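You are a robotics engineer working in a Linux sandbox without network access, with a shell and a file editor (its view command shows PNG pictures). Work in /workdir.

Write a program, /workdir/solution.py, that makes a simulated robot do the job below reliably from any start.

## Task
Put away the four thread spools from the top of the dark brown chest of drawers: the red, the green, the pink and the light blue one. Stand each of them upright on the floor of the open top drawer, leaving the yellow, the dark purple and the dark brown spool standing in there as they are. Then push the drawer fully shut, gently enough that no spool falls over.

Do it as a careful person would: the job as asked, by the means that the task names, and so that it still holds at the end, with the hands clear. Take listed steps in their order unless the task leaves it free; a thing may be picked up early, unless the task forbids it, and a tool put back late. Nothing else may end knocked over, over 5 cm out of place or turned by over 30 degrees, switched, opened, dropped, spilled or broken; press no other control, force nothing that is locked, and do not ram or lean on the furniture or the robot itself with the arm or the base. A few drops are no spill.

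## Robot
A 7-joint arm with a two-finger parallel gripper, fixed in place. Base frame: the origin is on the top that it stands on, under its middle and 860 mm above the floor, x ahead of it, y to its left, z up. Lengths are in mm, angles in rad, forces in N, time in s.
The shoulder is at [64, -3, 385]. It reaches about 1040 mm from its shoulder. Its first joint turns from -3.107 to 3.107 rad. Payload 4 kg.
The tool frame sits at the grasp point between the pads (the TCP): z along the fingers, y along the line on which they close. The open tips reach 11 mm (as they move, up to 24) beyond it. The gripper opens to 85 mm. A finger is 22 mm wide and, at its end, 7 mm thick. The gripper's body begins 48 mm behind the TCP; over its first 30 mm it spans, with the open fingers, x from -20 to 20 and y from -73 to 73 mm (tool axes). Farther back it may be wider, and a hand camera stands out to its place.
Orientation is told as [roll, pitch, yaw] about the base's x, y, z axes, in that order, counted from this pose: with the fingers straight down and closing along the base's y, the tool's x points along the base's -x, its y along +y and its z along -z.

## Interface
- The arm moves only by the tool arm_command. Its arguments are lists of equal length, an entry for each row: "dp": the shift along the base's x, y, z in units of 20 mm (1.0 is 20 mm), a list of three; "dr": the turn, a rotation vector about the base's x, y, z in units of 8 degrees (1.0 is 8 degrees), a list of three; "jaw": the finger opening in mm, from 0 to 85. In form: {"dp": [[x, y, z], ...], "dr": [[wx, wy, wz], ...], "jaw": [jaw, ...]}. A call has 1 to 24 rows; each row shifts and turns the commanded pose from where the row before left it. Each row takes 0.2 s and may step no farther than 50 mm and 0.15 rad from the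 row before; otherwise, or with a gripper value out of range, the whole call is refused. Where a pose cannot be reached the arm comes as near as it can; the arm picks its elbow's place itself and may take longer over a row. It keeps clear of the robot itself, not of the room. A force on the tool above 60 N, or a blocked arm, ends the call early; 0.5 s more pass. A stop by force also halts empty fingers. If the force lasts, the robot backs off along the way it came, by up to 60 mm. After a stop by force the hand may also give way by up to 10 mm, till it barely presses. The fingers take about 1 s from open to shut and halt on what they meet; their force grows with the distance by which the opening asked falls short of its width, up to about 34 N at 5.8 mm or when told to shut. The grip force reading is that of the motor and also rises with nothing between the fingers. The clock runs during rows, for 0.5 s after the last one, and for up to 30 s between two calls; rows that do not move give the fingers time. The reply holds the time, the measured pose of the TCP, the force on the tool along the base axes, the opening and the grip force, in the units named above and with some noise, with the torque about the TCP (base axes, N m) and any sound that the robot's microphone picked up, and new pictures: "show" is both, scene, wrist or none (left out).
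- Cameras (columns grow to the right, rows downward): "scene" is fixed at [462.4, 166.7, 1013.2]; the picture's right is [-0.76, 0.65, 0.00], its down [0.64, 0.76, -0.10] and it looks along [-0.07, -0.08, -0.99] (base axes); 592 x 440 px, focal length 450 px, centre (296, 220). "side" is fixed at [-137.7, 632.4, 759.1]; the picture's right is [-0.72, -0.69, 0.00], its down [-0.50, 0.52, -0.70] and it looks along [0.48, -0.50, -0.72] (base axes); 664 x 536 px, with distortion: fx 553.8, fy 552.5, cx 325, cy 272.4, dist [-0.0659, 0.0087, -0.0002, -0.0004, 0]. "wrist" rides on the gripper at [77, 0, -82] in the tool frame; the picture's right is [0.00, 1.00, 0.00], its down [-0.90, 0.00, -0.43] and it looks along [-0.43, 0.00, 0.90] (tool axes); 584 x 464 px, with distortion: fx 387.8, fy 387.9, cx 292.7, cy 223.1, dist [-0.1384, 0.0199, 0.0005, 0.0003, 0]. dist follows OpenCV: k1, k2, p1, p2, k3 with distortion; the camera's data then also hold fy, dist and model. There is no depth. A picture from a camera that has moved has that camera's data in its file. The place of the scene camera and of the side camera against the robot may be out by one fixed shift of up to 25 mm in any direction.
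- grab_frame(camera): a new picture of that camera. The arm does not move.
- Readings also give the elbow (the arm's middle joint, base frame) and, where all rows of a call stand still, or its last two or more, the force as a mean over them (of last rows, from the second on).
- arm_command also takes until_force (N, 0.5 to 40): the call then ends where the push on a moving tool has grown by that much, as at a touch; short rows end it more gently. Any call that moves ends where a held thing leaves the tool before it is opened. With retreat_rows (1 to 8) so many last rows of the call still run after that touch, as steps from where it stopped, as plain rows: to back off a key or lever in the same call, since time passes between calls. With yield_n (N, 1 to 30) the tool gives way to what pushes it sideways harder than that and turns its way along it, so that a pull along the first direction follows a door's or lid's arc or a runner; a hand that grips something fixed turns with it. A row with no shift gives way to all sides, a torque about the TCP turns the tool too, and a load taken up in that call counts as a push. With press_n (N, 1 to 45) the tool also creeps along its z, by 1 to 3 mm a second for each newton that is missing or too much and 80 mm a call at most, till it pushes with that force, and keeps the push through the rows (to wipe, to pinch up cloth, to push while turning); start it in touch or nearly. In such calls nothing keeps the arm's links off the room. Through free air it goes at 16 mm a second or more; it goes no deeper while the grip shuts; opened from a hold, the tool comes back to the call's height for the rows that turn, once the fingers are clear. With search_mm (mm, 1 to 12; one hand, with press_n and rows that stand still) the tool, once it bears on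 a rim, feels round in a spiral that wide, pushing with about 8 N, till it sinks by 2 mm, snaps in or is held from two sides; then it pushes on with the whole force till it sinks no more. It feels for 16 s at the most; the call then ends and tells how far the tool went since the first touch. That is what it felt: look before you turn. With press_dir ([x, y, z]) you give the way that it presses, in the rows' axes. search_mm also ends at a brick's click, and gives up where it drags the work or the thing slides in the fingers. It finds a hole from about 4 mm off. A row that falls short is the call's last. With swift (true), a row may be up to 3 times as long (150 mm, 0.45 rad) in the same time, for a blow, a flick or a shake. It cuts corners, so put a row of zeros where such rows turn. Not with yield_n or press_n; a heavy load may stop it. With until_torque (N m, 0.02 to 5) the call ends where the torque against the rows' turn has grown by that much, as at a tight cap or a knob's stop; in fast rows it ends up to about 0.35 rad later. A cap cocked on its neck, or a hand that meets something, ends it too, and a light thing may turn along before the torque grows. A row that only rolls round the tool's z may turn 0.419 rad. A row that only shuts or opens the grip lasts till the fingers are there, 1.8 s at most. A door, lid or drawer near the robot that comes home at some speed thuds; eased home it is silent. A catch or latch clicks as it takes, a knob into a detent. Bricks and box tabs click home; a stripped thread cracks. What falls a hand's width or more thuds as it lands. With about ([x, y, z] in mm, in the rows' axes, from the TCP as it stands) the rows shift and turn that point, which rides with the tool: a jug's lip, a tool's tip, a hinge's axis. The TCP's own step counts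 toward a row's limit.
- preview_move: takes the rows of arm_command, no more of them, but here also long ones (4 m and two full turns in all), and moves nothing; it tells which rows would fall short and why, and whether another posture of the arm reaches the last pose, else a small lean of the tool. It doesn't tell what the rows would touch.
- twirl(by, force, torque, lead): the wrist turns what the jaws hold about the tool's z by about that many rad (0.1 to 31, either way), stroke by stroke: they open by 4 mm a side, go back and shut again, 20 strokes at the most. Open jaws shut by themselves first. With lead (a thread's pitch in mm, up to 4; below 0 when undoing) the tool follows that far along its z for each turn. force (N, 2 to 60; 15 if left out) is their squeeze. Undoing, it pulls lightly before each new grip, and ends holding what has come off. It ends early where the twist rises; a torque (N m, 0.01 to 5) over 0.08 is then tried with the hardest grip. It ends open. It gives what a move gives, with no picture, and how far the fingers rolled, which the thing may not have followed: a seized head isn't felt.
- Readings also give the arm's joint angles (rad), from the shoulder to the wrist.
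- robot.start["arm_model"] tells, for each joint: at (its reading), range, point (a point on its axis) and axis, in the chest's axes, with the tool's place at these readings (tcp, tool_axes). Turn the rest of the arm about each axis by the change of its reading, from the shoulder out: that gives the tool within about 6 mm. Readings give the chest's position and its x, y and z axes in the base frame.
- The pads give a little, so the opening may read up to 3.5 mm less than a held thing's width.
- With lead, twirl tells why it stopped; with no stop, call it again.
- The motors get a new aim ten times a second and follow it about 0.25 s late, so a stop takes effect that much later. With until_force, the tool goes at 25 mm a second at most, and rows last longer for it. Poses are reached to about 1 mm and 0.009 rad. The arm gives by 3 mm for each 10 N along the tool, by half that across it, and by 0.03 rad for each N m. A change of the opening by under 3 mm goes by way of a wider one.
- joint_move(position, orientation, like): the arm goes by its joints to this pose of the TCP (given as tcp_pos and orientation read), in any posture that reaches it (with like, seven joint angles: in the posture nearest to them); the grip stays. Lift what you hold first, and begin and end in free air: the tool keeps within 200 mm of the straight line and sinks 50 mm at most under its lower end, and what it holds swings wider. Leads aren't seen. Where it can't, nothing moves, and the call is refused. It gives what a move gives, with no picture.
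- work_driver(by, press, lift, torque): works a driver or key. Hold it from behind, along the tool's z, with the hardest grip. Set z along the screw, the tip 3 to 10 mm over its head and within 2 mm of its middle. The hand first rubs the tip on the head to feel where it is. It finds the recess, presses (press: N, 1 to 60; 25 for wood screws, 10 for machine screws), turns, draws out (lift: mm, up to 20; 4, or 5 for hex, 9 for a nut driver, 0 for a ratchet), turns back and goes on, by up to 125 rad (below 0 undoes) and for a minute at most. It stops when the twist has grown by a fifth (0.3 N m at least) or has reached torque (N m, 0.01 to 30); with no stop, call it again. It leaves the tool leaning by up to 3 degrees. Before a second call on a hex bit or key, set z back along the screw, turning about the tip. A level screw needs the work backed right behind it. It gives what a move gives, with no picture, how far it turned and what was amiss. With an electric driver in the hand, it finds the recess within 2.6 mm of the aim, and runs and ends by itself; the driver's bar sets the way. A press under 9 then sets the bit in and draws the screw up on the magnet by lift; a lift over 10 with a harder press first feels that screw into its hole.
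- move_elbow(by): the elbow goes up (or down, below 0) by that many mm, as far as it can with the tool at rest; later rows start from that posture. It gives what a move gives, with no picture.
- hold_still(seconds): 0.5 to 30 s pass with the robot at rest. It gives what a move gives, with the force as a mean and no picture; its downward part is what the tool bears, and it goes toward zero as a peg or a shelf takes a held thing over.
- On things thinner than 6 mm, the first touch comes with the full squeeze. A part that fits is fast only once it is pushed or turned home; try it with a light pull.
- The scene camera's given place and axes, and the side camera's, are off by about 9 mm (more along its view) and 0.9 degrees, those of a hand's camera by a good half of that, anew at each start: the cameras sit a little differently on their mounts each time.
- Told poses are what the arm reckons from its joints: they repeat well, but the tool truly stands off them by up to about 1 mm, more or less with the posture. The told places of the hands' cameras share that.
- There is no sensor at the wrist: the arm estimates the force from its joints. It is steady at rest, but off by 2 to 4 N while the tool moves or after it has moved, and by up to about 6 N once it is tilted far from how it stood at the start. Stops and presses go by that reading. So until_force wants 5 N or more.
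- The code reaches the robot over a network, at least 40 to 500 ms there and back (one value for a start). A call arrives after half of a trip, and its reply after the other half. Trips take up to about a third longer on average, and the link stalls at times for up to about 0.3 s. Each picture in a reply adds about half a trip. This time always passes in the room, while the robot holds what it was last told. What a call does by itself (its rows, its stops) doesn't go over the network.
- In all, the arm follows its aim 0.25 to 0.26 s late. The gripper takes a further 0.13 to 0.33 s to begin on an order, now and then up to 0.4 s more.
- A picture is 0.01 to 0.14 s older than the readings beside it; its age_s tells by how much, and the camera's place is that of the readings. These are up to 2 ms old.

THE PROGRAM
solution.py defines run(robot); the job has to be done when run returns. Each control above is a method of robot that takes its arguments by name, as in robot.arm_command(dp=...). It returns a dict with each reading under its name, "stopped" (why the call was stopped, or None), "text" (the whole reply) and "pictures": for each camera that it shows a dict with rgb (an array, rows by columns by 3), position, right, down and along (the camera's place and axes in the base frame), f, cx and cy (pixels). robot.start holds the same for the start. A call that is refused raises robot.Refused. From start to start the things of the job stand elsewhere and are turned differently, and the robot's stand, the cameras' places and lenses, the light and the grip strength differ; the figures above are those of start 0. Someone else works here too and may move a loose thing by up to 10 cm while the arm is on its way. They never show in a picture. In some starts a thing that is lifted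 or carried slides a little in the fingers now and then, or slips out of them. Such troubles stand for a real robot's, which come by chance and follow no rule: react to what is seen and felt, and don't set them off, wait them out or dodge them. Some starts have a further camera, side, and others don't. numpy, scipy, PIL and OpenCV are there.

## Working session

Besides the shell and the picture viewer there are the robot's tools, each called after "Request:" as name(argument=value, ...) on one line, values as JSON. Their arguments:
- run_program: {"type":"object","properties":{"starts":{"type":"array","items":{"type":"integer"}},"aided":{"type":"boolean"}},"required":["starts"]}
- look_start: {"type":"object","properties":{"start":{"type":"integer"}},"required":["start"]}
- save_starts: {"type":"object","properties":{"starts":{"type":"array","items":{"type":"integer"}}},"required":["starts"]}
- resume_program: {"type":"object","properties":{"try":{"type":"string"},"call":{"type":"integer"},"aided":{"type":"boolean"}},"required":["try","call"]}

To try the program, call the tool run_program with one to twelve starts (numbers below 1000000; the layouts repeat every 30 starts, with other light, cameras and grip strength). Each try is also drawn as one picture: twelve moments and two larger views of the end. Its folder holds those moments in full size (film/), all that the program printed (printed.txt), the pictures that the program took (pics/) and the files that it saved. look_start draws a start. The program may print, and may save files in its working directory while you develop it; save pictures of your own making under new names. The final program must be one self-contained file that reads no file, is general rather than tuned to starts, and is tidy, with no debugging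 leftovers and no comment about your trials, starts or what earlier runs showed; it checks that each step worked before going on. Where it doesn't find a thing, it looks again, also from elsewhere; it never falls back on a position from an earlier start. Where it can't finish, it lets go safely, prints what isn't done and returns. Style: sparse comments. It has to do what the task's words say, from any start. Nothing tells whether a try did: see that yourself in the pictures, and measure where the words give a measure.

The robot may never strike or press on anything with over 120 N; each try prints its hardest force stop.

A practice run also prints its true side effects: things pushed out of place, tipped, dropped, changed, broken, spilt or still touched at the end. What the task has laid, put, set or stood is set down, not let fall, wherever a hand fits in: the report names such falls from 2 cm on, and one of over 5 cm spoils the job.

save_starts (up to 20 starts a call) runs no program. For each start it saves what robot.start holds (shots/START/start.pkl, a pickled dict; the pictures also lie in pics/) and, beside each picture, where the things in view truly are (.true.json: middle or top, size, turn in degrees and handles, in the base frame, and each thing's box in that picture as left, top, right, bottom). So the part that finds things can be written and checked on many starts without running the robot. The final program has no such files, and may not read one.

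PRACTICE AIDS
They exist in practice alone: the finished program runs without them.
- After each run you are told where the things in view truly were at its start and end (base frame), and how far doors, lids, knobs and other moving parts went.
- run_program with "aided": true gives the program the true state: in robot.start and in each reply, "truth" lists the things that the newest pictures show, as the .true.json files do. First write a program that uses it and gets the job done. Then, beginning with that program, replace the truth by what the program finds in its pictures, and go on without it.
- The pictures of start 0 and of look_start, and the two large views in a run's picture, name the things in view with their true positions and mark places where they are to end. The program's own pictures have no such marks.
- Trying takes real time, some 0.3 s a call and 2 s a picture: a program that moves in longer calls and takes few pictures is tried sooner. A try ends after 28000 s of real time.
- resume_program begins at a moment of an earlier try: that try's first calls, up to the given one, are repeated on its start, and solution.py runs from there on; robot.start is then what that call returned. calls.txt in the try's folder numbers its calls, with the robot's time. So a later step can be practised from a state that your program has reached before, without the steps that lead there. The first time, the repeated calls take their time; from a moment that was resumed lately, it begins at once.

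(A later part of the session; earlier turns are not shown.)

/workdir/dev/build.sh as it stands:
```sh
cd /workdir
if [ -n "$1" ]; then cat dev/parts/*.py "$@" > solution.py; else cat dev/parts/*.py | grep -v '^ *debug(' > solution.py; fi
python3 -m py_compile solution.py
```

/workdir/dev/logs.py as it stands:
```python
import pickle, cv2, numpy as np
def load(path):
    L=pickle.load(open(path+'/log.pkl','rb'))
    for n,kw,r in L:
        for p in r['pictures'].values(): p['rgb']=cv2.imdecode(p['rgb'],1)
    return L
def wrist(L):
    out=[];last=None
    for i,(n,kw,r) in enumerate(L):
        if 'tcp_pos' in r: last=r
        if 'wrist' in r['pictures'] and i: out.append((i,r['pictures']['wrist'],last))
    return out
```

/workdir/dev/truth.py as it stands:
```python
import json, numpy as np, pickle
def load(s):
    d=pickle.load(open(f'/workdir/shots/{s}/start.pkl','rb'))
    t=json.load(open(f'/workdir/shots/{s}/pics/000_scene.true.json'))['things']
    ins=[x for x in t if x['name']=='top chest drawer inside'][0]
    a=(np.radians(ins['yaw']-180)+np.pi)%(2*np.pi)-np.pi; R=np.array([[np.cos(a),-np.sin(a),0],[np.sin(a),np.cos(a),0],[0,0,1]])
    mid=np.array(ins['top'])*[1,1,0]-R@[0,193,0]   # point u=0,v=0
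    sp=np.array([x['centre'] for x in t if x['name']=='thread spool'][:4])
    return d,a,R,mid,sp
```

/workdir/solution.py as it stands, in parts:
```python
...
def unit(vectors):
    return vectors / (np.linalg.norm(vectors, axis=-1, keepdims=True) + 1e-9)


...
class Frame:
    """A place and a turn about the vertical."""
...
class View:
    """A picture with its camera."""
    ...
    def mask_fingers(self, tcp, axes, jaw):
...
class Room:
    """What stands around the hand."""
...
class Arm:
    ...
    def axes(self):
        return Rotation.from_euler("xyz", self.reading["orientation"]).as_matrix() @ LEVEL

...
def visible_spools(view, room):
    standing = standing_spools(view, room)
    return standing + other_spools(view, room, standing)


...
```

```bash
cd /workdir && cp solution.py dev/clean_017.py && ls runs/017_start721139 runs/017_start721139/pics | tr '\n' ' ' | cut -c1-1500; echo; python3 - <<'E'
import glob,json,cv2,numpy as np
fs=sorted(glob.glob('/workdir/runs/017_start721139/pics/*wrist.png'))
print(len(fs))
ims=[]
for f in fs[6:]:
    im=cv2.resize(cv2.imread(f),(195,155),interpolation=cv2.INTER_AREA); cv2.putText(im,f.split('/')[-1][:3],(3,14),0,0.5,(0,255,255),1); ims.append(im)
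ims+=[ims[0]*0]*(-len(ims)%7)
cv2.imwrite('/workdir/m1.png',np.vstack([np.hstack(ims[k:k+7]) for k in range(0,len(ims),7)]))
E
```

```text
runs/017_start721139: calls.txt film film.png pics printed.txt solution.py  runs/017_start721139/pics: 000_scene.json 000_scene.png 000_side.json 000_side.png 000_wrist.json 000_wrist.png 008_wrist.json 008_wrist.png 011_wrist.json 011_wrist.png 013_wrist.json 013_wrist.png 016_wrist.json 016_wrist.png 018_wrist.json 018_wrist.png 021_wrist.json 021_wrist.png 024_wrist.json 024_wrist.png 029_wrist.json 029_wrist.png 035_wrist.json 035_wrist.png 041_wrist.json 041_wrist.png 044_wrist.json 044_wrist.png 049_wrist.json 049_wrist.png 056_wrist.json 056_wrist.png 062_wrist.json 062_wrist.png 065_wrist.json 065_wrist.png 070_wrist.json 070_wrist.png 079_wrist.json 079_wrist.png 082_wrist.json 082_wrist.png 085_wrist.json 085_wrist.png 087_wrist.json 087_wrist.png 092_wrist.json 092_wrist.png 097_wrist.json 097_wrist.png 103_wrist.json 103_wrist.png 106_wrist.json 106_wrist.png 110_wrist.json 110_wrist.png 117_wrist.json 117_wrist.png 123_wrist.json 123_wrist.png 128_wrist.json 128_wrist.png 130_wrist.json 130_wrist.png 132_wrist.json 132_wrist.png 135_wrist.json 135_wrist.png 137_wrist.json 137_wrist.png 142_wrist.json 142_wrist.png 146_wrist.json 146_wrist.png 152_wrist.json 152_wrist.png 156_wrist.json 156_wrist.png 160_wrist.json 160_wrist.png 165_wrist.json 165_wrist.png 170_wrist.json 170_wrist.png 173_wrist.json 173_wrist.png 177_wrist.json 177_wrist.png 183_wrist.json 183_wrist.png 188_wrist.json 188_wrist.png 190_wrist.json 190_wrist.png 193_wrist.json 193_wrist.png 

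46
```

View /workdir/m1.png

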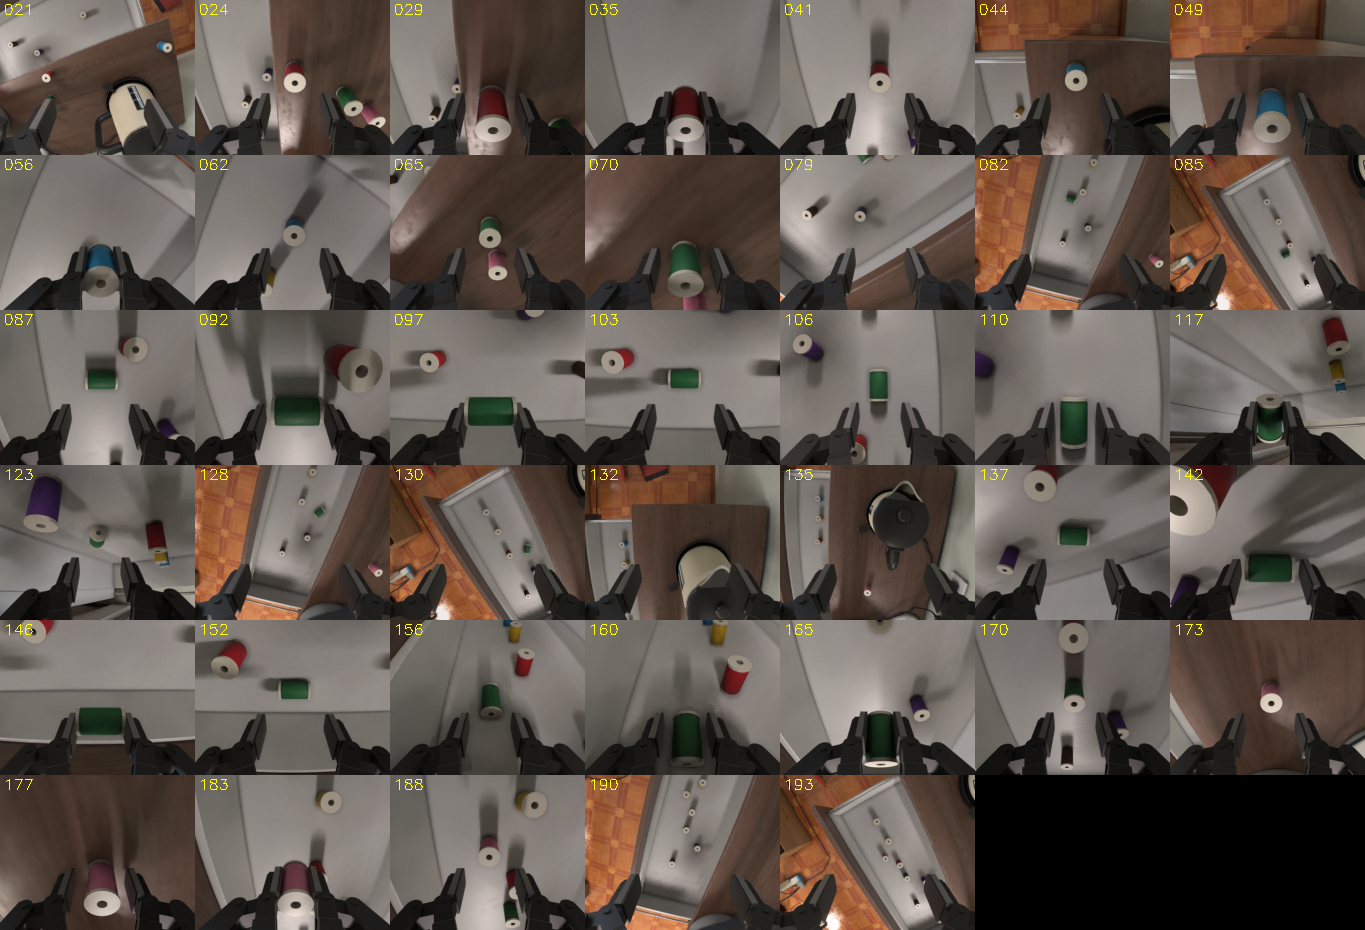

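```bash
cd /workdir && python3 - <<'E'
import cv2,numpy as np
r='/workdir/runs/017_start721139/pics/%03d_wrist.png'
ims=[cv2.imread(r%k) for k in (110,117,123,165)]
cv2.imwrite('/workdir/m1.png',np.vstack([np.hstack(ims[:2]),np.hstack(ims[2:])]))
E
sh dev/build.sh dev/rec.py
```

```text
(no output)
```

View /workdir/m1.png

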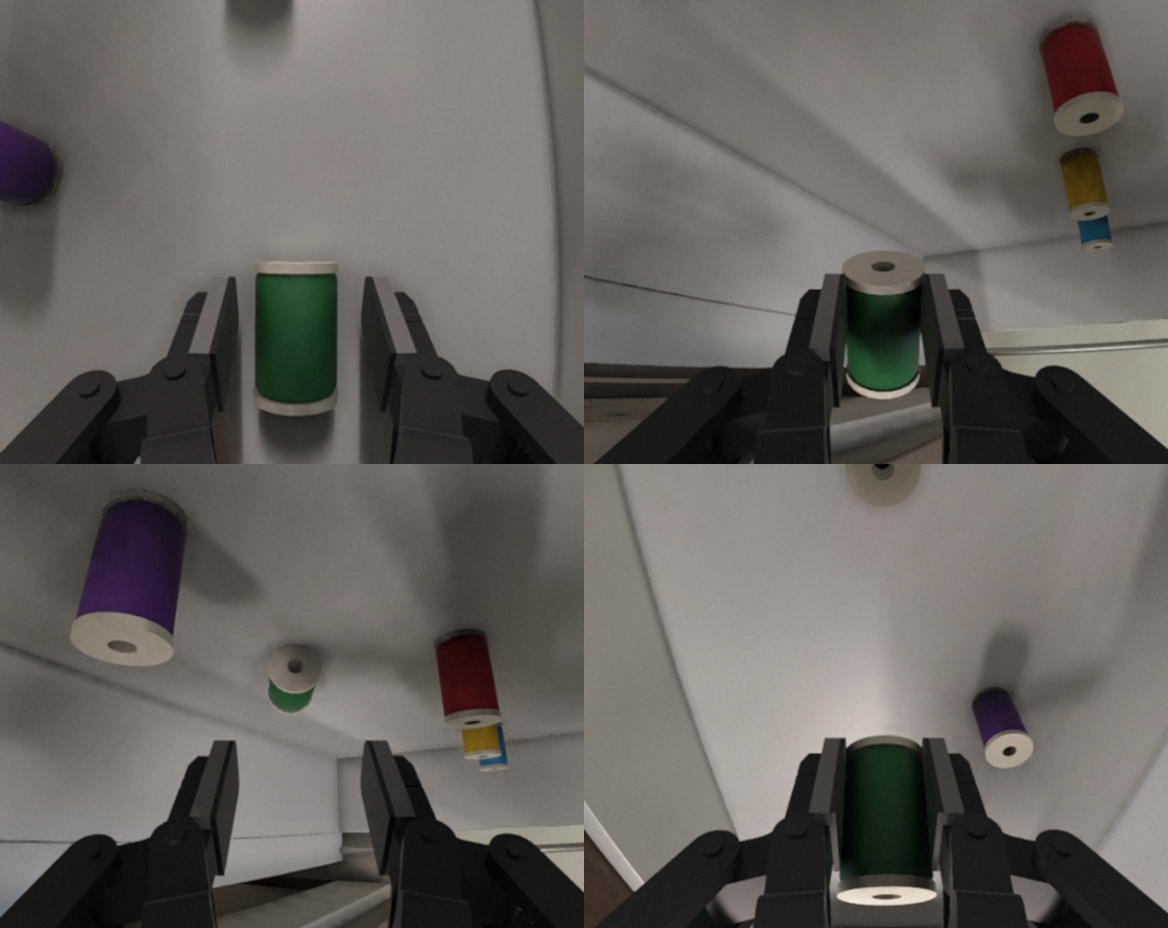

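Request:
run_program(starts=[721139])

```text
start 721139: the program ran to its end; ended at 398 s after 178 calls; force stops 0; side effects: none; picture: runs/018_start721139/film.png
truly, at the start (base frame, mm): thread spool middle [331.0, -221.0, 23.0], turned -5.0 degrees; top chest drawer inside top [384.0, -111.0, -217.0], turned 135.0 degrees; thread spool middle [238.0, -250.0, 23.0], turned 69.0 degrees; thread spool middle [572.0, -527.0, 23.0], turned -153.0 degrees; thread spool middle [177.0, -262.0, 23.0], turned 93.0 degrees; top chest drawer middle [429.0, -66.0, -169.0], slid to 300.0 (shut 0.0, open 343.0); kettle lid middle [349.0, -520.0, 215.0], turned to -0.0 degrees (shut 0.0, open 82.0); kettle middle [330.0, -500.0, 114.0], turned 135.0 degrees; kettle switch middle [381.0, -414.0, 38.0], turned to 0.0 degrees (shut 0.0, open 14.0); kettle base middle [352.0, -522.0, 12.0], turned 135.0 degrees; kettle base cord middle [136.0, -540.0, 23.0]; kettle base plug middle [58.0, -536.0, 140.0], turned 135.0 degrees
truly, at the end (base frame, mm): thread spool middle [261.0, -354.0, -195.0], turned -62.0 degrees; thread spool middle [209.0, -279.0, -195.0], turned 53.0 degrees; thread spool middle [422.0, -510.0, -195.0], turned 175.0 degrees; thread spool middle [68.0, -221.0, -195.0], turned 112.0 degrees; top chest drawer middle [216.0, -279.0, -169.0], slid to -0.0 (shut 0.0, open 343.0); kettle switch middle [381.0, -414.0, 38.0], turned to 0.0 degrees (shut 0.0, open 14.0); kettle middle [330.0, -500.0, 114.0], turned 135.0 degrees; thread spool middle [94.0, -161.0, -195.0], turned 105.0 degrees; kettle base middle [352.0, -522.0, 12.0], turned 135.0 degrees; kettle lid middle [349.0, -520.0, 215.0], turned to -0.0 degrees (shut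 0.0, open 82.0); thread spool middle [108.0, -302.0, -195.0], turned -57.0 degrees; thread spool middle [349.0, -443.0, -195.0], turned -40.0 degrees; desk lamp cord middle [-20.0, -300.0, 38.0]
truly, parts that move: top chest drawer slides from 0 (shut) to 343 (open) mm: 300 at the start, -0 to 300 on the way, -0 at the end; kettle lid turns from 0 (shut) to 82 (open) degrees: -0 at the start, -0 to -0 on the way, -0 at the end; kettle switch turns from 0 (shut) to 14 (open) degrees: 0 at the start, 0 to 0 on the way, 0 at the end; middle chest drawer slides from 0 (shut) to 343 (open) mm: 0 at the start, 0 to 0 on the way, 0 at the end; desk lamp switch slides from 0 (shut) to 2 (open) mm: -0 at the start, -0 to -0 on the way, -0 at the end
The red spool slipped out of the fingers.
The pink spool slipped out of the fingers.
The pink spool slipped out of the fingers.
All the spools stand in the drawer.
The drawer is shut.
```

```bash
cd /workdir && cp dev/clean_017.py solution.py && cat > /tmp/a.py <<'E'
exec(open('/workdir/dev/replay.py').read())
run='/workdir/runs/017_start721139'
d,a,R,mid,sp=truth.load(721139%30); T=Frame(*(mid+R@[0,110,0])[:2],a); room=Room(T,300.)
def load(k,jaw=50):
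    j=json.load(open(run+'/pics/%03d_wrist.json'%k)); j['rgb']=cv2.imread(run+'/pics/%03d_wrist.png'%k)[...,::-1].copy()
    v=View(j); y=v.axes[:,0]; z=0.90*v.axes[:,2]-0.43*v.axes[:,1]; z=unit(z); ax=np.c_[np.cross(y,z),y,z]; tcp=v.eye-ax@[77,0,-82]
    v.mask_fingers(tcp,ax,jaw); return v,np.r_[tcp,np.arctan2(ax[0,1],-ax[1,1]),np.arctan2(-ax[2,0],-ax[2,2])]
for k in (35,65,70,79,82,87,92,97,103,106,110,117,123,128,137,142,146,152,156,160,165,170):
    v,p=load(k); g=[x for x in visible_spools(v,room) if x.colour=='green']
    print(k,p.round(2),[(x.centre.round().tolist(),'up' if x.upright else round(np.arctan2(x.axis[1],x.axis[0]),2)) for x in g])
E
python3 /tmp/a.py; python3 /tmp/slips.py | grep ^018; sed -n 58,72p runs/017_start721139/calls.txt | tr '\n' ';'
```

```text
35 [ 478.64 -140.35  -83.09   -0.79   -0.01] []
65 [ 242.65 -249.47  104.57   -0.     -0.  ] [([239.0, -252.0, 22.0], 'up')]
70 [ 241.08 -250.42   28.85   -0.     -0.01] [([241.0, -252.0, 22.0], 'up')]
79 [ 359.69 -131.79   51.78    0.13   -0.01] []
82 [463.81 -91.03 289.32  -0.48  -0.1 ] [([472.0, -81.0, -203.0], np.float64(0.75))]
87 [ 468.27  -68.03 -114.6    -0.83   -0.09] [([472.0, -79.0, -203.0], np.float64(0.74))]
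92 [ 470.88  -73.31 -190.69   -0.83   -0.09] []
97 [441.34 -50.74 -85.3   -2.35  -0.08] []
103 [ 445.22  -45.51 -115.2    -2.35   -0.08] [([436.0, -52.0, -203.0], np.float64(-0.79))]
106 [ 465.9   -81.74 -123.49    2.35   -0.53] [([439.0, -53.0, -203.0], np.float64(-0.79))]
110 [ 438.73  -53.58 -188.58    2.36   -0.52] [([438.0, -52.0, -203.0], np.float64(-0.78))]
117 [ 389.38 -146.92  -82.08    1.83    0.78] []
123 [ 375.51  -97.16 -130.46    1.83    0.79] []
128 [464.1  -91.59 290.08  -0.49  -0.1 ] [([397.0, -190.0, -203.0], np.float64(-1.39))]
137 [ 427.84 -182.82 -117.42    0.25    0.35] [([398.0, -191.0, -203.0], np.float64(-1.36))]
142 [ 402.76 -187.63 -188.57    0.2     0.34] []
146 [466.17 -46.24 -81.92  -2.36   0.35] []
152 [ 447.35  -64.98 -115.6    -2.36    0.34] [([467.0, -42.0, -203.0], np.float64(-0.8))]
156 [ 422.27    6.68 -162.5    -0.8    -1.14] [([466.0, -45.0, -203.0], np.float64(-0.79))]
160 [ 468.71  -42.8  -194.26   -0.79   -1.14] [([467.0, -45.0, -203.0], np.float64(-0.8))]
165 [420.86 -82.54 -84.03  -0.79   0.17] []
170 [ 429.21  -91.68 -115.92   -0.79    0.17] [([419.0, -84.0, -194.0], 'up')]
018_start721139 25 w27.9 h-0.78 t-0.00 v [ 55.  31. -40.] w [ 0.  0. -0.]  red[432, -165, 25] -> ['[418, -175, -194]']
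018_start721139 113 w26.0 h-1.83 t0.14 v [  0.   1. -66.] w [ 0. -0.  0.]  pink[571, -131, -115] -> ['[573, -134, -194]']
018_start721139 130 w26.0 h-1.83 t0.28 v [ 5. 26. 38.] w [ 0. -0.  0.]  pink[568, -146, -112] -> ['[583, -105, -203]@1.39']
58 126.6 s arm_command;59 130.4 s hold_still;60 130.8 s grab_frame;61 133.4 s arm_command;62 135.9 s arm_command;63 136.2 s grab_frame;64 139.3 s arm_command;65 139.6 s grab_frame;66 144.7 s arm_command;67 145.1 s grab_frame;68 146.5 s arm_command;69 148.1 s arm_command;70 151.1 s arm_command;71 151.4 s grab_frame;72 153.5 s arm_command;
```

```bash
cd /workdir && md5sum solution.py dev/clean_017.py && wc -l solution.py && cat solution.py | sed -n 1,420p
```

```text
8a4cfeb8c4c11d80b068ffa7b8a387f9  solution.py
8a4cfeb8c4c11d80b068ffa7b8a387f9  dev/clean_017.py
1356 solution.py
"""Put the four thread spools away in the open top drawer and push it shut.

Lengths are in mm and angles in rad, in the robot's base frame unless they are
called local. A hand pose is (x, y, z, heading, tilt): the fingers always close
along a level line, the heading is the side on which the hand camera stands out,
and a positive tilt leans the hand to that side.
"""
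from collections import Counter, namedtuple
from itertools import islice, product

import cv2
import numpy as np
from scipy.optimize import least_squares
from scipy.spatial.transform import Rotation

TO_PUT_AWAY = ("red", "green", "pink", "light blue")
TO_LEAVE = ("yellow", "dark purple", "dark brown")
# A thread's hue is the direction of its (log R/G, log B/G) from that of grey things.
HUES = {"red": 0.12, "pink": 0.44, "dark purple": 1.13, "light blue": 2.76, "green": -2.66,
        "yellow": -1.42, "dark brown": -0.55}
GREY = np.float32([0.04, -0.07])
RADIUS, HEIGHT, BORE = 14.0, 45.0, 3.8
THREAD_RADIUS, THREAD_END = 12.8, 19.5

# The chest's local frame lies at the middle of its top's front edge, y pointing out.
HALF_LENGTH, DEPTH, SLAB = 475.0, 450.0, 22.0
FLOOR, WALL_TOP, HALF_INSIDE = -217.0, -100.0, 418.0
FRONT_TOP, FRONT_THICK, FRONT_SHUT = -27.0, 18.0, -12.0

UP = np.array([0.0, 0.0, 1.0])
LEVEL = np.diag([-1.0, 1.0, -1.0])


class Trouble(Exception):
    """A step that could not be done."""


def wrap(angle):
    return (angle + np.pi) % (2 * np.pi) - np.pi


def spin(angle):
    return Rotation.from_euler("z", angle).as_matrix()


def unit(vectors):
    return vectors / (np.linalg.norm(vectors, axis=-1, keepdims=True) + 1e-9)


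def lattice(*axes):
    return np.stack(np.meshgrid(*axes, indexing="ij"), -1).reshape(-1, len(axes)).astype(float)


def level(angles):
    return np.stack([np.cos(angles), np.sin(angles), 0 * angles], -1)


def ring(count):
    return level(np.linspace(0, 2 * np.pi, count, endpoint=False))


def soft(value, low, high):
    return np.clip((value - low) / (high - low), 0, 1).astype(np.float32)


def tool_axes(pose):
    ch, sh = np.cos(pose[..., 3]), np.sin(pose[..., 3])
    ct, st = np.cos(pose[..., 4]), np.sin(pose[..., 4])
    return np.stack([np.stack([ch * ct, sh * ct, -st], -1), np.stack([sh, -ch, 0 * sh], -1),
                     np.stack([-ch * st, -sh * st, -ct], -1)], -1)


def backed_off(pose, distance):
    moved = np.array(pose, float)
    moved[..., :3] -= distance * tool_axes(moved)[..., 2]
    return moved


def raised(pose, by):
    return pose + np.array([0, 0, by, 0, 0])


def finger_tip(jaw):
    """How far the finger tips reach beyond the TCP."""
    return 24.0 - 13.0 * (jaw / 85.0) ** 2.6


def finger_depth(jaw, tilt):
    """How far the lowest corner of a finger lies under the TCP."""
    return finger_tip(jaw) * np.cos(tilt) + 11 * np.abs(np.sin(tilt))


class Frame:
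    """A place and a turn about the vertical."""

    def __init__(self, x, y, yaw):
        self.origin, self.yaw, self.turn = np.array([x, y, 0.0]), yaw, spin(yaw)

    def world(self, points):
        return np.asarray(points, float) @ self.turn.T + self.origin

    def local(self, points):
        return (np.asarray(points, float) - self.origin) @ self.turn

    def pose(self, u, v, z, heading, tilt):
        return np.r_[self.world([u, v, z]), self.yaw + heading, tilt]


class Spool:
    """A spool; its axis points to its top, and evidence counts the pixels that told its colour."""

    def __init__(self, centre, axis=UP, colour=None, evidence=0):
        self.centre, self.axis = np.array(centre, float), np.array(axis, float)
        self.colour, self.evidence = colour, evidence

    @property
    def upright(self):
        return abs(self.axis[2]) > 0.7

    @property
    def inside(self):
        return self.centre[2] < 0

    @property
    def stowed(self):
        return self.upright and self.inside

    @property
    def foot(self):
        """How far its lowest point lies under its middle."""
        return HEIGHT / 2 * abs(self.axis[2]) + RADIUS * np.hypot(*self.axis[:2])

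    def in_hand(self, pose):
        axes = tool_axes(pose)
        return Spool((self.centre - pose[:3]) @ axes, self.axis @ axes, self.colour, self.evidence)

    def carried_to(self, pose):
        axes = tool_axes(pose)
        return Spool(pose[:3] + axes @ self.centre, axes @ self.axis, self.colour, self.evidence)

    def rims(self, margin=0.0):
        first = unit(np.cross(self.axis, [0.6, 0.7, 0.4]))
        spokes = ring(16)[:, :2] @ [first, np.cross(self.axis, first)]
        return np.vstack([self.centre + (RADIUS + margin) * spokes + end * self.axis
                          for end in (-HEIGHT / 2 - margin, HEIGHT / 2 + margin)])


class View:
    """A picture with its camera."""

    def __init__(self, picture):
        self.rgb = picture["rgb"]
        self.lens = np.array([[picture["f"], 0, picture["cx"]],
                              [0, picture.get("fy", picture["f"]), picture["cy"]], [0, 0, 1]])
        self.dist = np.array(picture.get("dist", np.zeros(5)), float)
        axes = np.array([picture["right"], picture["down"], picture["along"]], float).T
        self.told = np.array(picture["position"], float), Rotation.from_matrix(axes).as_matrix()
        self.eye, self.axes = self.told
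        self.free = np.ones(self.rgb.shape[:2], np.float32)
        self.balance(np.zeros(3))

    def correct(self, mount):
        eye, axes = self.told
        self.eye = eye + axes @ mount[:3]
        self.axes = axes @ Rotation.from_rotvec(mount[3:]).as_matrix()

    def balance(self, cast):
        self.log = np.log(cv2.GaussianBlur(self.rgb.astype(np.float32), (0, 0), 0.7) + 6)
        self.log -= np.float32(cast)
        self.light = self.log.mean(2)
        self.warmth = self.log[..., 0] - self.log[..., 2]
        self.chroma = self.log[..., ::2] - self.log[..., 1:2] - GREY
        self.threads = {}

    def thread(self, colour):
        """How much each pixel looks like thread of a colour, from 0 to 1."""
        if not self.threads:
            hue = np.arctan2(self.chroma[..., 1], self.chroma[..., 0])
            strength = np.hypot(self.chroma[..., 0], self.chroma[..., 1])
            off_wood = np.minimum(np.abs(wrap(hue - HUES["dark brown"])), np.pi / 2)
            vivid = soft(strength * np.sin(off_wood), 0.14, 0.24)
            for name, own in HUES.items():
                shade = soft(strength, 0.1, 0.16) * (1 - vivid) if name == "dark brown" else vivid
                self.threads[name] = shade * soft(np.abs(wrap(hue - own)), 0.6, 0.45)
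        return self.threads[colour]

    def neutral(self):
        """Log colour of the brighter, least warm parts of the picture."""
        bright = (self.light > np.median(self.light)) & (self.rgb.max(2) < 250)
        cool = self.warmth <= np.percentile(self.warmth[bright], 35)
        return np.median(self.log[bright & cool], 0)

    def mask_fingers(self, tcp, axes, jaw):
        rows, cols = self.free.shape
        rays = self.rays(lattice(np.arange(0, rows, 4), np.arange(0, cols, 4))[:, ::-1]) @ axes
        eye = (self.eye - tcp) @ axes
        hidden = np.zeros(len(rays), bool)
        for side in (14, -14):
            hit = eye + rays * ((side - eye[0]) / np.minimum(rays[:, :1], -1e-6))
            reach = np.where(hit[:, 2] > finger_tip(jaw) - 32, 22, 60)
            across = np.abs(hit[:, 1]) - jaw / 2
            hidden |= (hit[:, 2] < finger_tip(jaw) + 5) & (across > -2) & (across < reach)
            hidden |= hit[:, 2] < -44
        small = (~hidden).reshape((rows + 3) // 4, -1).astype(np.float32)
        self.free = cv2.resize(small, (cols, rows), interpolation=cv2.INTER_NEAREST)

    def without(self, spools, margin):
        """The mask of usable pixels, less those that these spools take up."""
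        free = self.free.copy()
        for spool in spools:
            outline = cv2.convexHull(self.project(spool.rims(margin)).astype(np.int32))
            cv2.fillConvexPoly(free, outline, 0)
        return free

    def project(self, points):
        d = (points - self.eye) @ self.axes
        depth = np.maximum(d[..., 2], 1e-3)
        x, y = d[..., 0] / depth, d[..., 1] / depth
        k1, k2, p1, p2, k3 = self.dist
        r = np.minimum(x * x + y * y, 2)
        gain = 1 + r * (k1 + r * (k2 + r * k3))
        x, y = (x * gain + 2 * p1 * x * y + p2 * (r + 2 * x * x),
                y * gain + 2 * p2 * x * y + p1 * (r + 2 * y * y))
        return np.stack([x, y], -1) * self.lens.diagonal()[:2] + self.lens[:2, 2]

    def rays(self, pixels):
        flat = cv2.undistortPointsIter(np.array(pixels, float).reshape(-1, 1, 2), self.lens,
                                       self.dist, None, None, (3, 20, 1e-6)).reshape(-1, 2)
        return np.c_[flat, np.ones(len(flat))] @ self.axes.T

    def sample(self, image, points):
        """The image's values where the points appear; 0 outside the picture."""
        pixels = np.clip(self.project(points), -9, 9999).reshape(-1, 2).astype(np.float32)
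        padded = np.resize(pixels, (len(pixels) // 512 + 1, 512, 2))
        values = cv2.remap(image, padded, None, cv2.INTER_LINEAR)
        values = values.reshape((-1,) + image.shape[2:])[:len(pixels)]
        return values.reshape(points.shape[:-1] + image.shape[2:])

    def sees(self, points):
        return self.sample(self.free, points) > 0.99


def locate_chest(views):
    """Rough frame of the chest from its colours, and how well they match (up to 1)."""
    cell = 10.0
    span = np.arange(-1200, 1201, cell)
    ground = lattice(span, span, [0]).reshape(len(span), len(span), 3)
    maps, seen = 0, 0
    for view in views:
        neutral = view.neutral()
        warmth = view.warmth - (neutral[0] - neutral[2])
        wood = soft(warmth, 0.12, 0.25) * soft(warmth, 0.72, 0.58) * soft(
            neutral.mean() - view.light, 0.25, 0.5)
        grey = soft(warmth, 0.25, 0.15) * soft(neutral.mean() - view.light, 0.9, 0.6)
        kinds = np.dstack([wood, grey, soft(warmth, 0.58, 0.72)]) * view.free[..., None]
        maps = maps + view.sample(kinds, ground)
        seen = seen + view.sample(view.free, ground)
    maps = maps / np.maximum(seen, 1)[..., None]

    u, v = np.meshgrid(np.arange(-560, 561, cell), np.arange(-520, 521, cell), indexing="ij")
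    top = (np.abs(u) < HALF_LENGTH) & (v < 0) & (v > -DEPTH)
    inside = (np.abs(u) < 360) & (v > 0) & (v < 150)
    beyond = (v > 360) | ((np.abs(u) > HALF_LENGTH) & (v > -100))
    pattern = np.dstack([np.where(top, 1.0, np.where(v < 150, -1.5, 0)), 1.0 * inside - 0.5 * top,
                         0.5 * beyond - 1.0 * top - 1.0 * inside]).astype(np.float32)
    # The robot stands on the top, which bounds where the chest's origin can lie.
    us, vs = np.arange(-HALF_LENGTH, HALF_LENGTH + 1, cell), np.arange(0, DEPTH + 1, cell)
    area = lattice(np.arange(us[0] + u.min(), us[-1] + u.max() + 1, cell),
                   np.arange(vs[0] + v.min(), vs[-1] + v.max() + 1, cell), [0])
    best = (-np.inf, None)
    for yaw in np.radians(np.arange(-180, 180, 1.5)):
        at = ((area @ spin(yaw).T)[:, 1::-1] - span[0]) / cell
        at = at.reshape(len(us) + u.shape[0] - 1, -1, 2).astype(np.float32)
        match = cv2.matchTemplate(cv2.remap(maps, at, None, cv2.INTER_LINEAR), pattern, cv2.TM_CCORR)
        i, j = np.unravel_index(match.argmax(), match.shape)
        if match[i, j] > best[0]:
            best = match[i, j], Frame(*(spin(yaw) @ [us[i], vs[j], 0])[:2], yaw)
    return best[1], best[0] / (top.sum() + inside.sum())


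def corner_distance(*gaps):
    """Signed distance to a solid, from the signed gaps to its square sides."""
    outside = np.sqrt(sum(np.maximum(gap, 0) ** 2 for gap in gaps))
    return outside + np.minimum(np.maximum.reduce(gaps), 0)


def box_distance(xyz, *spans):
    return corner_distance(*(np.maximum(a - c, c - b) for c, (a, b) in zip(xyz, spans)))


def components(points):
    return np.ascontiguousarray(np.moveaxis(points, -1, 0), np.float32)


def stand_distance(points):
    """Distance to the robot's foot, plate, column and mast."""
    x, y, z = at = components(points)
    return np.minimum.reduce([corner_distance(np.hypot(x, y) - 115, z - 70, -z),
                              box_distance(at, (-90, 123), (-135, 219), (68, 104)),
                              corner_distance(np.hypot(x - 60, y) - 65, z - 450, 70 - z),
                              corner_distance(np.hypot(x + 43, y - 168) - 32, 70 - z)])


def hand_spheres(jaw):
    """The hand as rows of (x, y, z, radius) in the tool frame."""
    tip, half = finger_tip(jaw), jaw / 2
    pads = [(x, s * (half + 6.5), tip - back, 7.5)
            for x in (-5, 5) for s in (-1, 1) for back in (6, 19, 32)]
    links = [(x, s * y, z, 13.5) for x in (-7, 7) for s in (-1, 1)
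             for y, z in ((half + 16, tip - 42), (half / 2 + 37, tip / 2 - 59), (55, -76))]
    palm = [(0, y, z, 23) for y in (-24, 0, 24) for z in (-68, -92)]
    body = [(0, 0, z, 42) for z in (-122, -145, -170, -200, -230)] + [(0, 0, -270, 50), (0, 0, -310, 60)]
    extras = [(85, 0, -96, 26), (52, 0, -118, 18), (-42, 0, -93, 20), (-42, 0, -110, 20),
              (66, -33, -152, 19), (66, 0, -152, 19), (66, 33, -152, 19)]
    return np.array(pads + links + palm + body + extras, float)


class Room:
    """What stands around the hand."""

    def __init__(self, chest, out, kettle=None):
        self.chest, self.out, self.kettle, self.spools = chest, out, kettle, []

    def without(self, spool):
        room = Room(self.chest, self.out, self.kettle)
        room.spools = [other for other in self.spools if other is not spool]
        return room

    def furniture_distance(self, points, lift=0.0):
        """With lift, the top and the drawer's floor count as that much lower."""
        u, v, z = components(self.chest.local(points))
        at, lifted = (np.abs(u), v, z), (np.abs(u), v, z + np.float32(lift))
        face = self.out + FRONT_SHUT
        back, front = face - 382, face - FRONT_THICK
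        return np.minimum.reduce([
            box_distance((at[0], v, np.where(z > 0, lifted[2], z)),
                         (-1e3, HALF_LENGTH), (-DEPTH, 0), (-SLAB, 0)),
            box_distance(lifted, (-1e3, 440), (back, front), (-900, FLOOR)),
            box_distance(at, (-1e3, 452), (front, face), (-250, FRONT_TOP)),
            box_distance(at, (-1e3, 440), (front - 10, front), (-250, WALL_TOP)),
            box_distance(at, (HALF_INSIDE, 440), (back, front), (-250, WALL_TOP)),
            box_distance(at, (-1e3, 452), (-DEPTH, back), (-900, -SLAB)),
            box_distance(at, (430, 452), (-DEPTH, -30), (-900, -SLAB)),
            box_distance(at, (222, 258), (face, face + 30), (-155, -119))])

    def kettle_distance(self, points):
        if self.kettle is None:
            return np.full(points.shape[:-1], 1e3, np.float32)
        x, y, z = at = components(self.kettle.local(points))
        radial = np.hypot(x, y)
        switch = 0.5 * x - 0.866 * y, 0.866 * x + 0.5 * y, z
        return np.minimum.reduce([
            corner_distance(radial - 82 + 0.095 * z, z - 222, -z),
            corner_distance(radial - 90, z - 24, -z),
            box_distance(at, (-28, 2), (-15, 15), (200, 239)),
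            box_distance(at, (60, 142), (-13, 13), (46, 208)),
            box_distance(at, (-90, -50), (-22, 22), (175, 214)),
            box_distance(switch, (80, 132), (-16, 16), (28, 48))])

    def solid_distance(self, points, lift=0.0):
        return np.minimum.reduce([self.furniture_distance(points, lift), self.kettle_distance(points),
                                  stand_distance(points)])

    def distance(self, points, lift=0.0):
        at, (u, v, _) = components(points), components(self.chest.local(points))
        wall, lamp = v + DEPTH - 35, corner_distance(u + 150, v + 260)
        gaps = [wall, lamp, self.solid_distance(points, lift)]
        for spool in self.spools:
            offset = at - np.float32(spool.centre).reshape((3,) + (1,) * u.ndim)
            along = np.tensordot(np.float32(spool.axis), offset, 1)
            radial = np.sqrt(np.maximum((offset ** 2).sum(0) - along ** 2, 0))
            gaps.append(corner_distance(radial - RADIUS, np.abs(along) - HEIGHT / 2))
        return np.minimum.reduce(gaps)

    def clearance(self, poses, jaw, held=None, landing=False):
        """Gap round the hand and its spool at each pose; to land, the fingers may near the ground."""
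        spheres = hand_spheres(jaw)
        if held is not None:
            spheres = np.vstack([np.r_[held.centre + s * held.axis, 17] for s in (-12, 0, 12)] + [spheres])
        lift = 28.0 * landing * (spheres[:, 3] < 18)
        points = poses[..., None, :3] + spheres[:, :3] @ np.swapaxes(tool_axes(poses), -1, -2)
        return (self.distance(points, lift) - spheres[:, 3]).min(-1)

    def bears(self, spool):
        """Whether a spool's place lies on the top or on the drawer's floor."""
        u, v, _ = self.chest.local(spool.centre)
        if spool.inside:
            return abs(u) < HALF_INSIDE and self.out - 394 < v < self.out - 44
        at = spool.centre[None]
        return (abs(u) < HALF_LENGTH + 6 and -DEPTH < v < 6 and (u > -170 or v > -280)
                and self.kettle_distance(at)[0] > 3)

    def in_sight(self, view, points):
        """Which points are in the picture and not behind something solid."""
        steps = np.arange(10, 380, 12.0)[:, None]
        line = points[..., None, :] + unit(view.eye - points)[..., None, :] * steps
        past = steps[:, 0] > np.linalg.norm(view.eye - points, axis=-1)[..., None]
        return view.sees(points) & ((self.solid_distance(line) > 0) | past).all(-1)


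def densify(path, step=12.0):
    """Poses along a path, spaced so that no part of the hand jumps far."""
    parts = [path[:1]]
    for a, b in zip(path, path[1:]):
        count = int(stride(a, b) / step) + 1
        parts.append(np.linspace(a, b, count + 1)[1:])
    return np.vstack(parts)


def stride(a, b):
    d = np.abs(np.asarray(b) - a)
    return np.maximum.reduce([np.linalg.norm(d[..., :3], axis=-1), 110 * d[..., 3], 260 * d[..., 4]])


class Arm:
    """The arm's kinematics and its moves."""

    def __init__(self, robot):
        self.robot, self.reading, self.jaw = robot, robot.start, robot.start["grip_width"]
        model, self.trail = robot.start["arm_model"], np.array([robot.start["tcp_pos"]])
```

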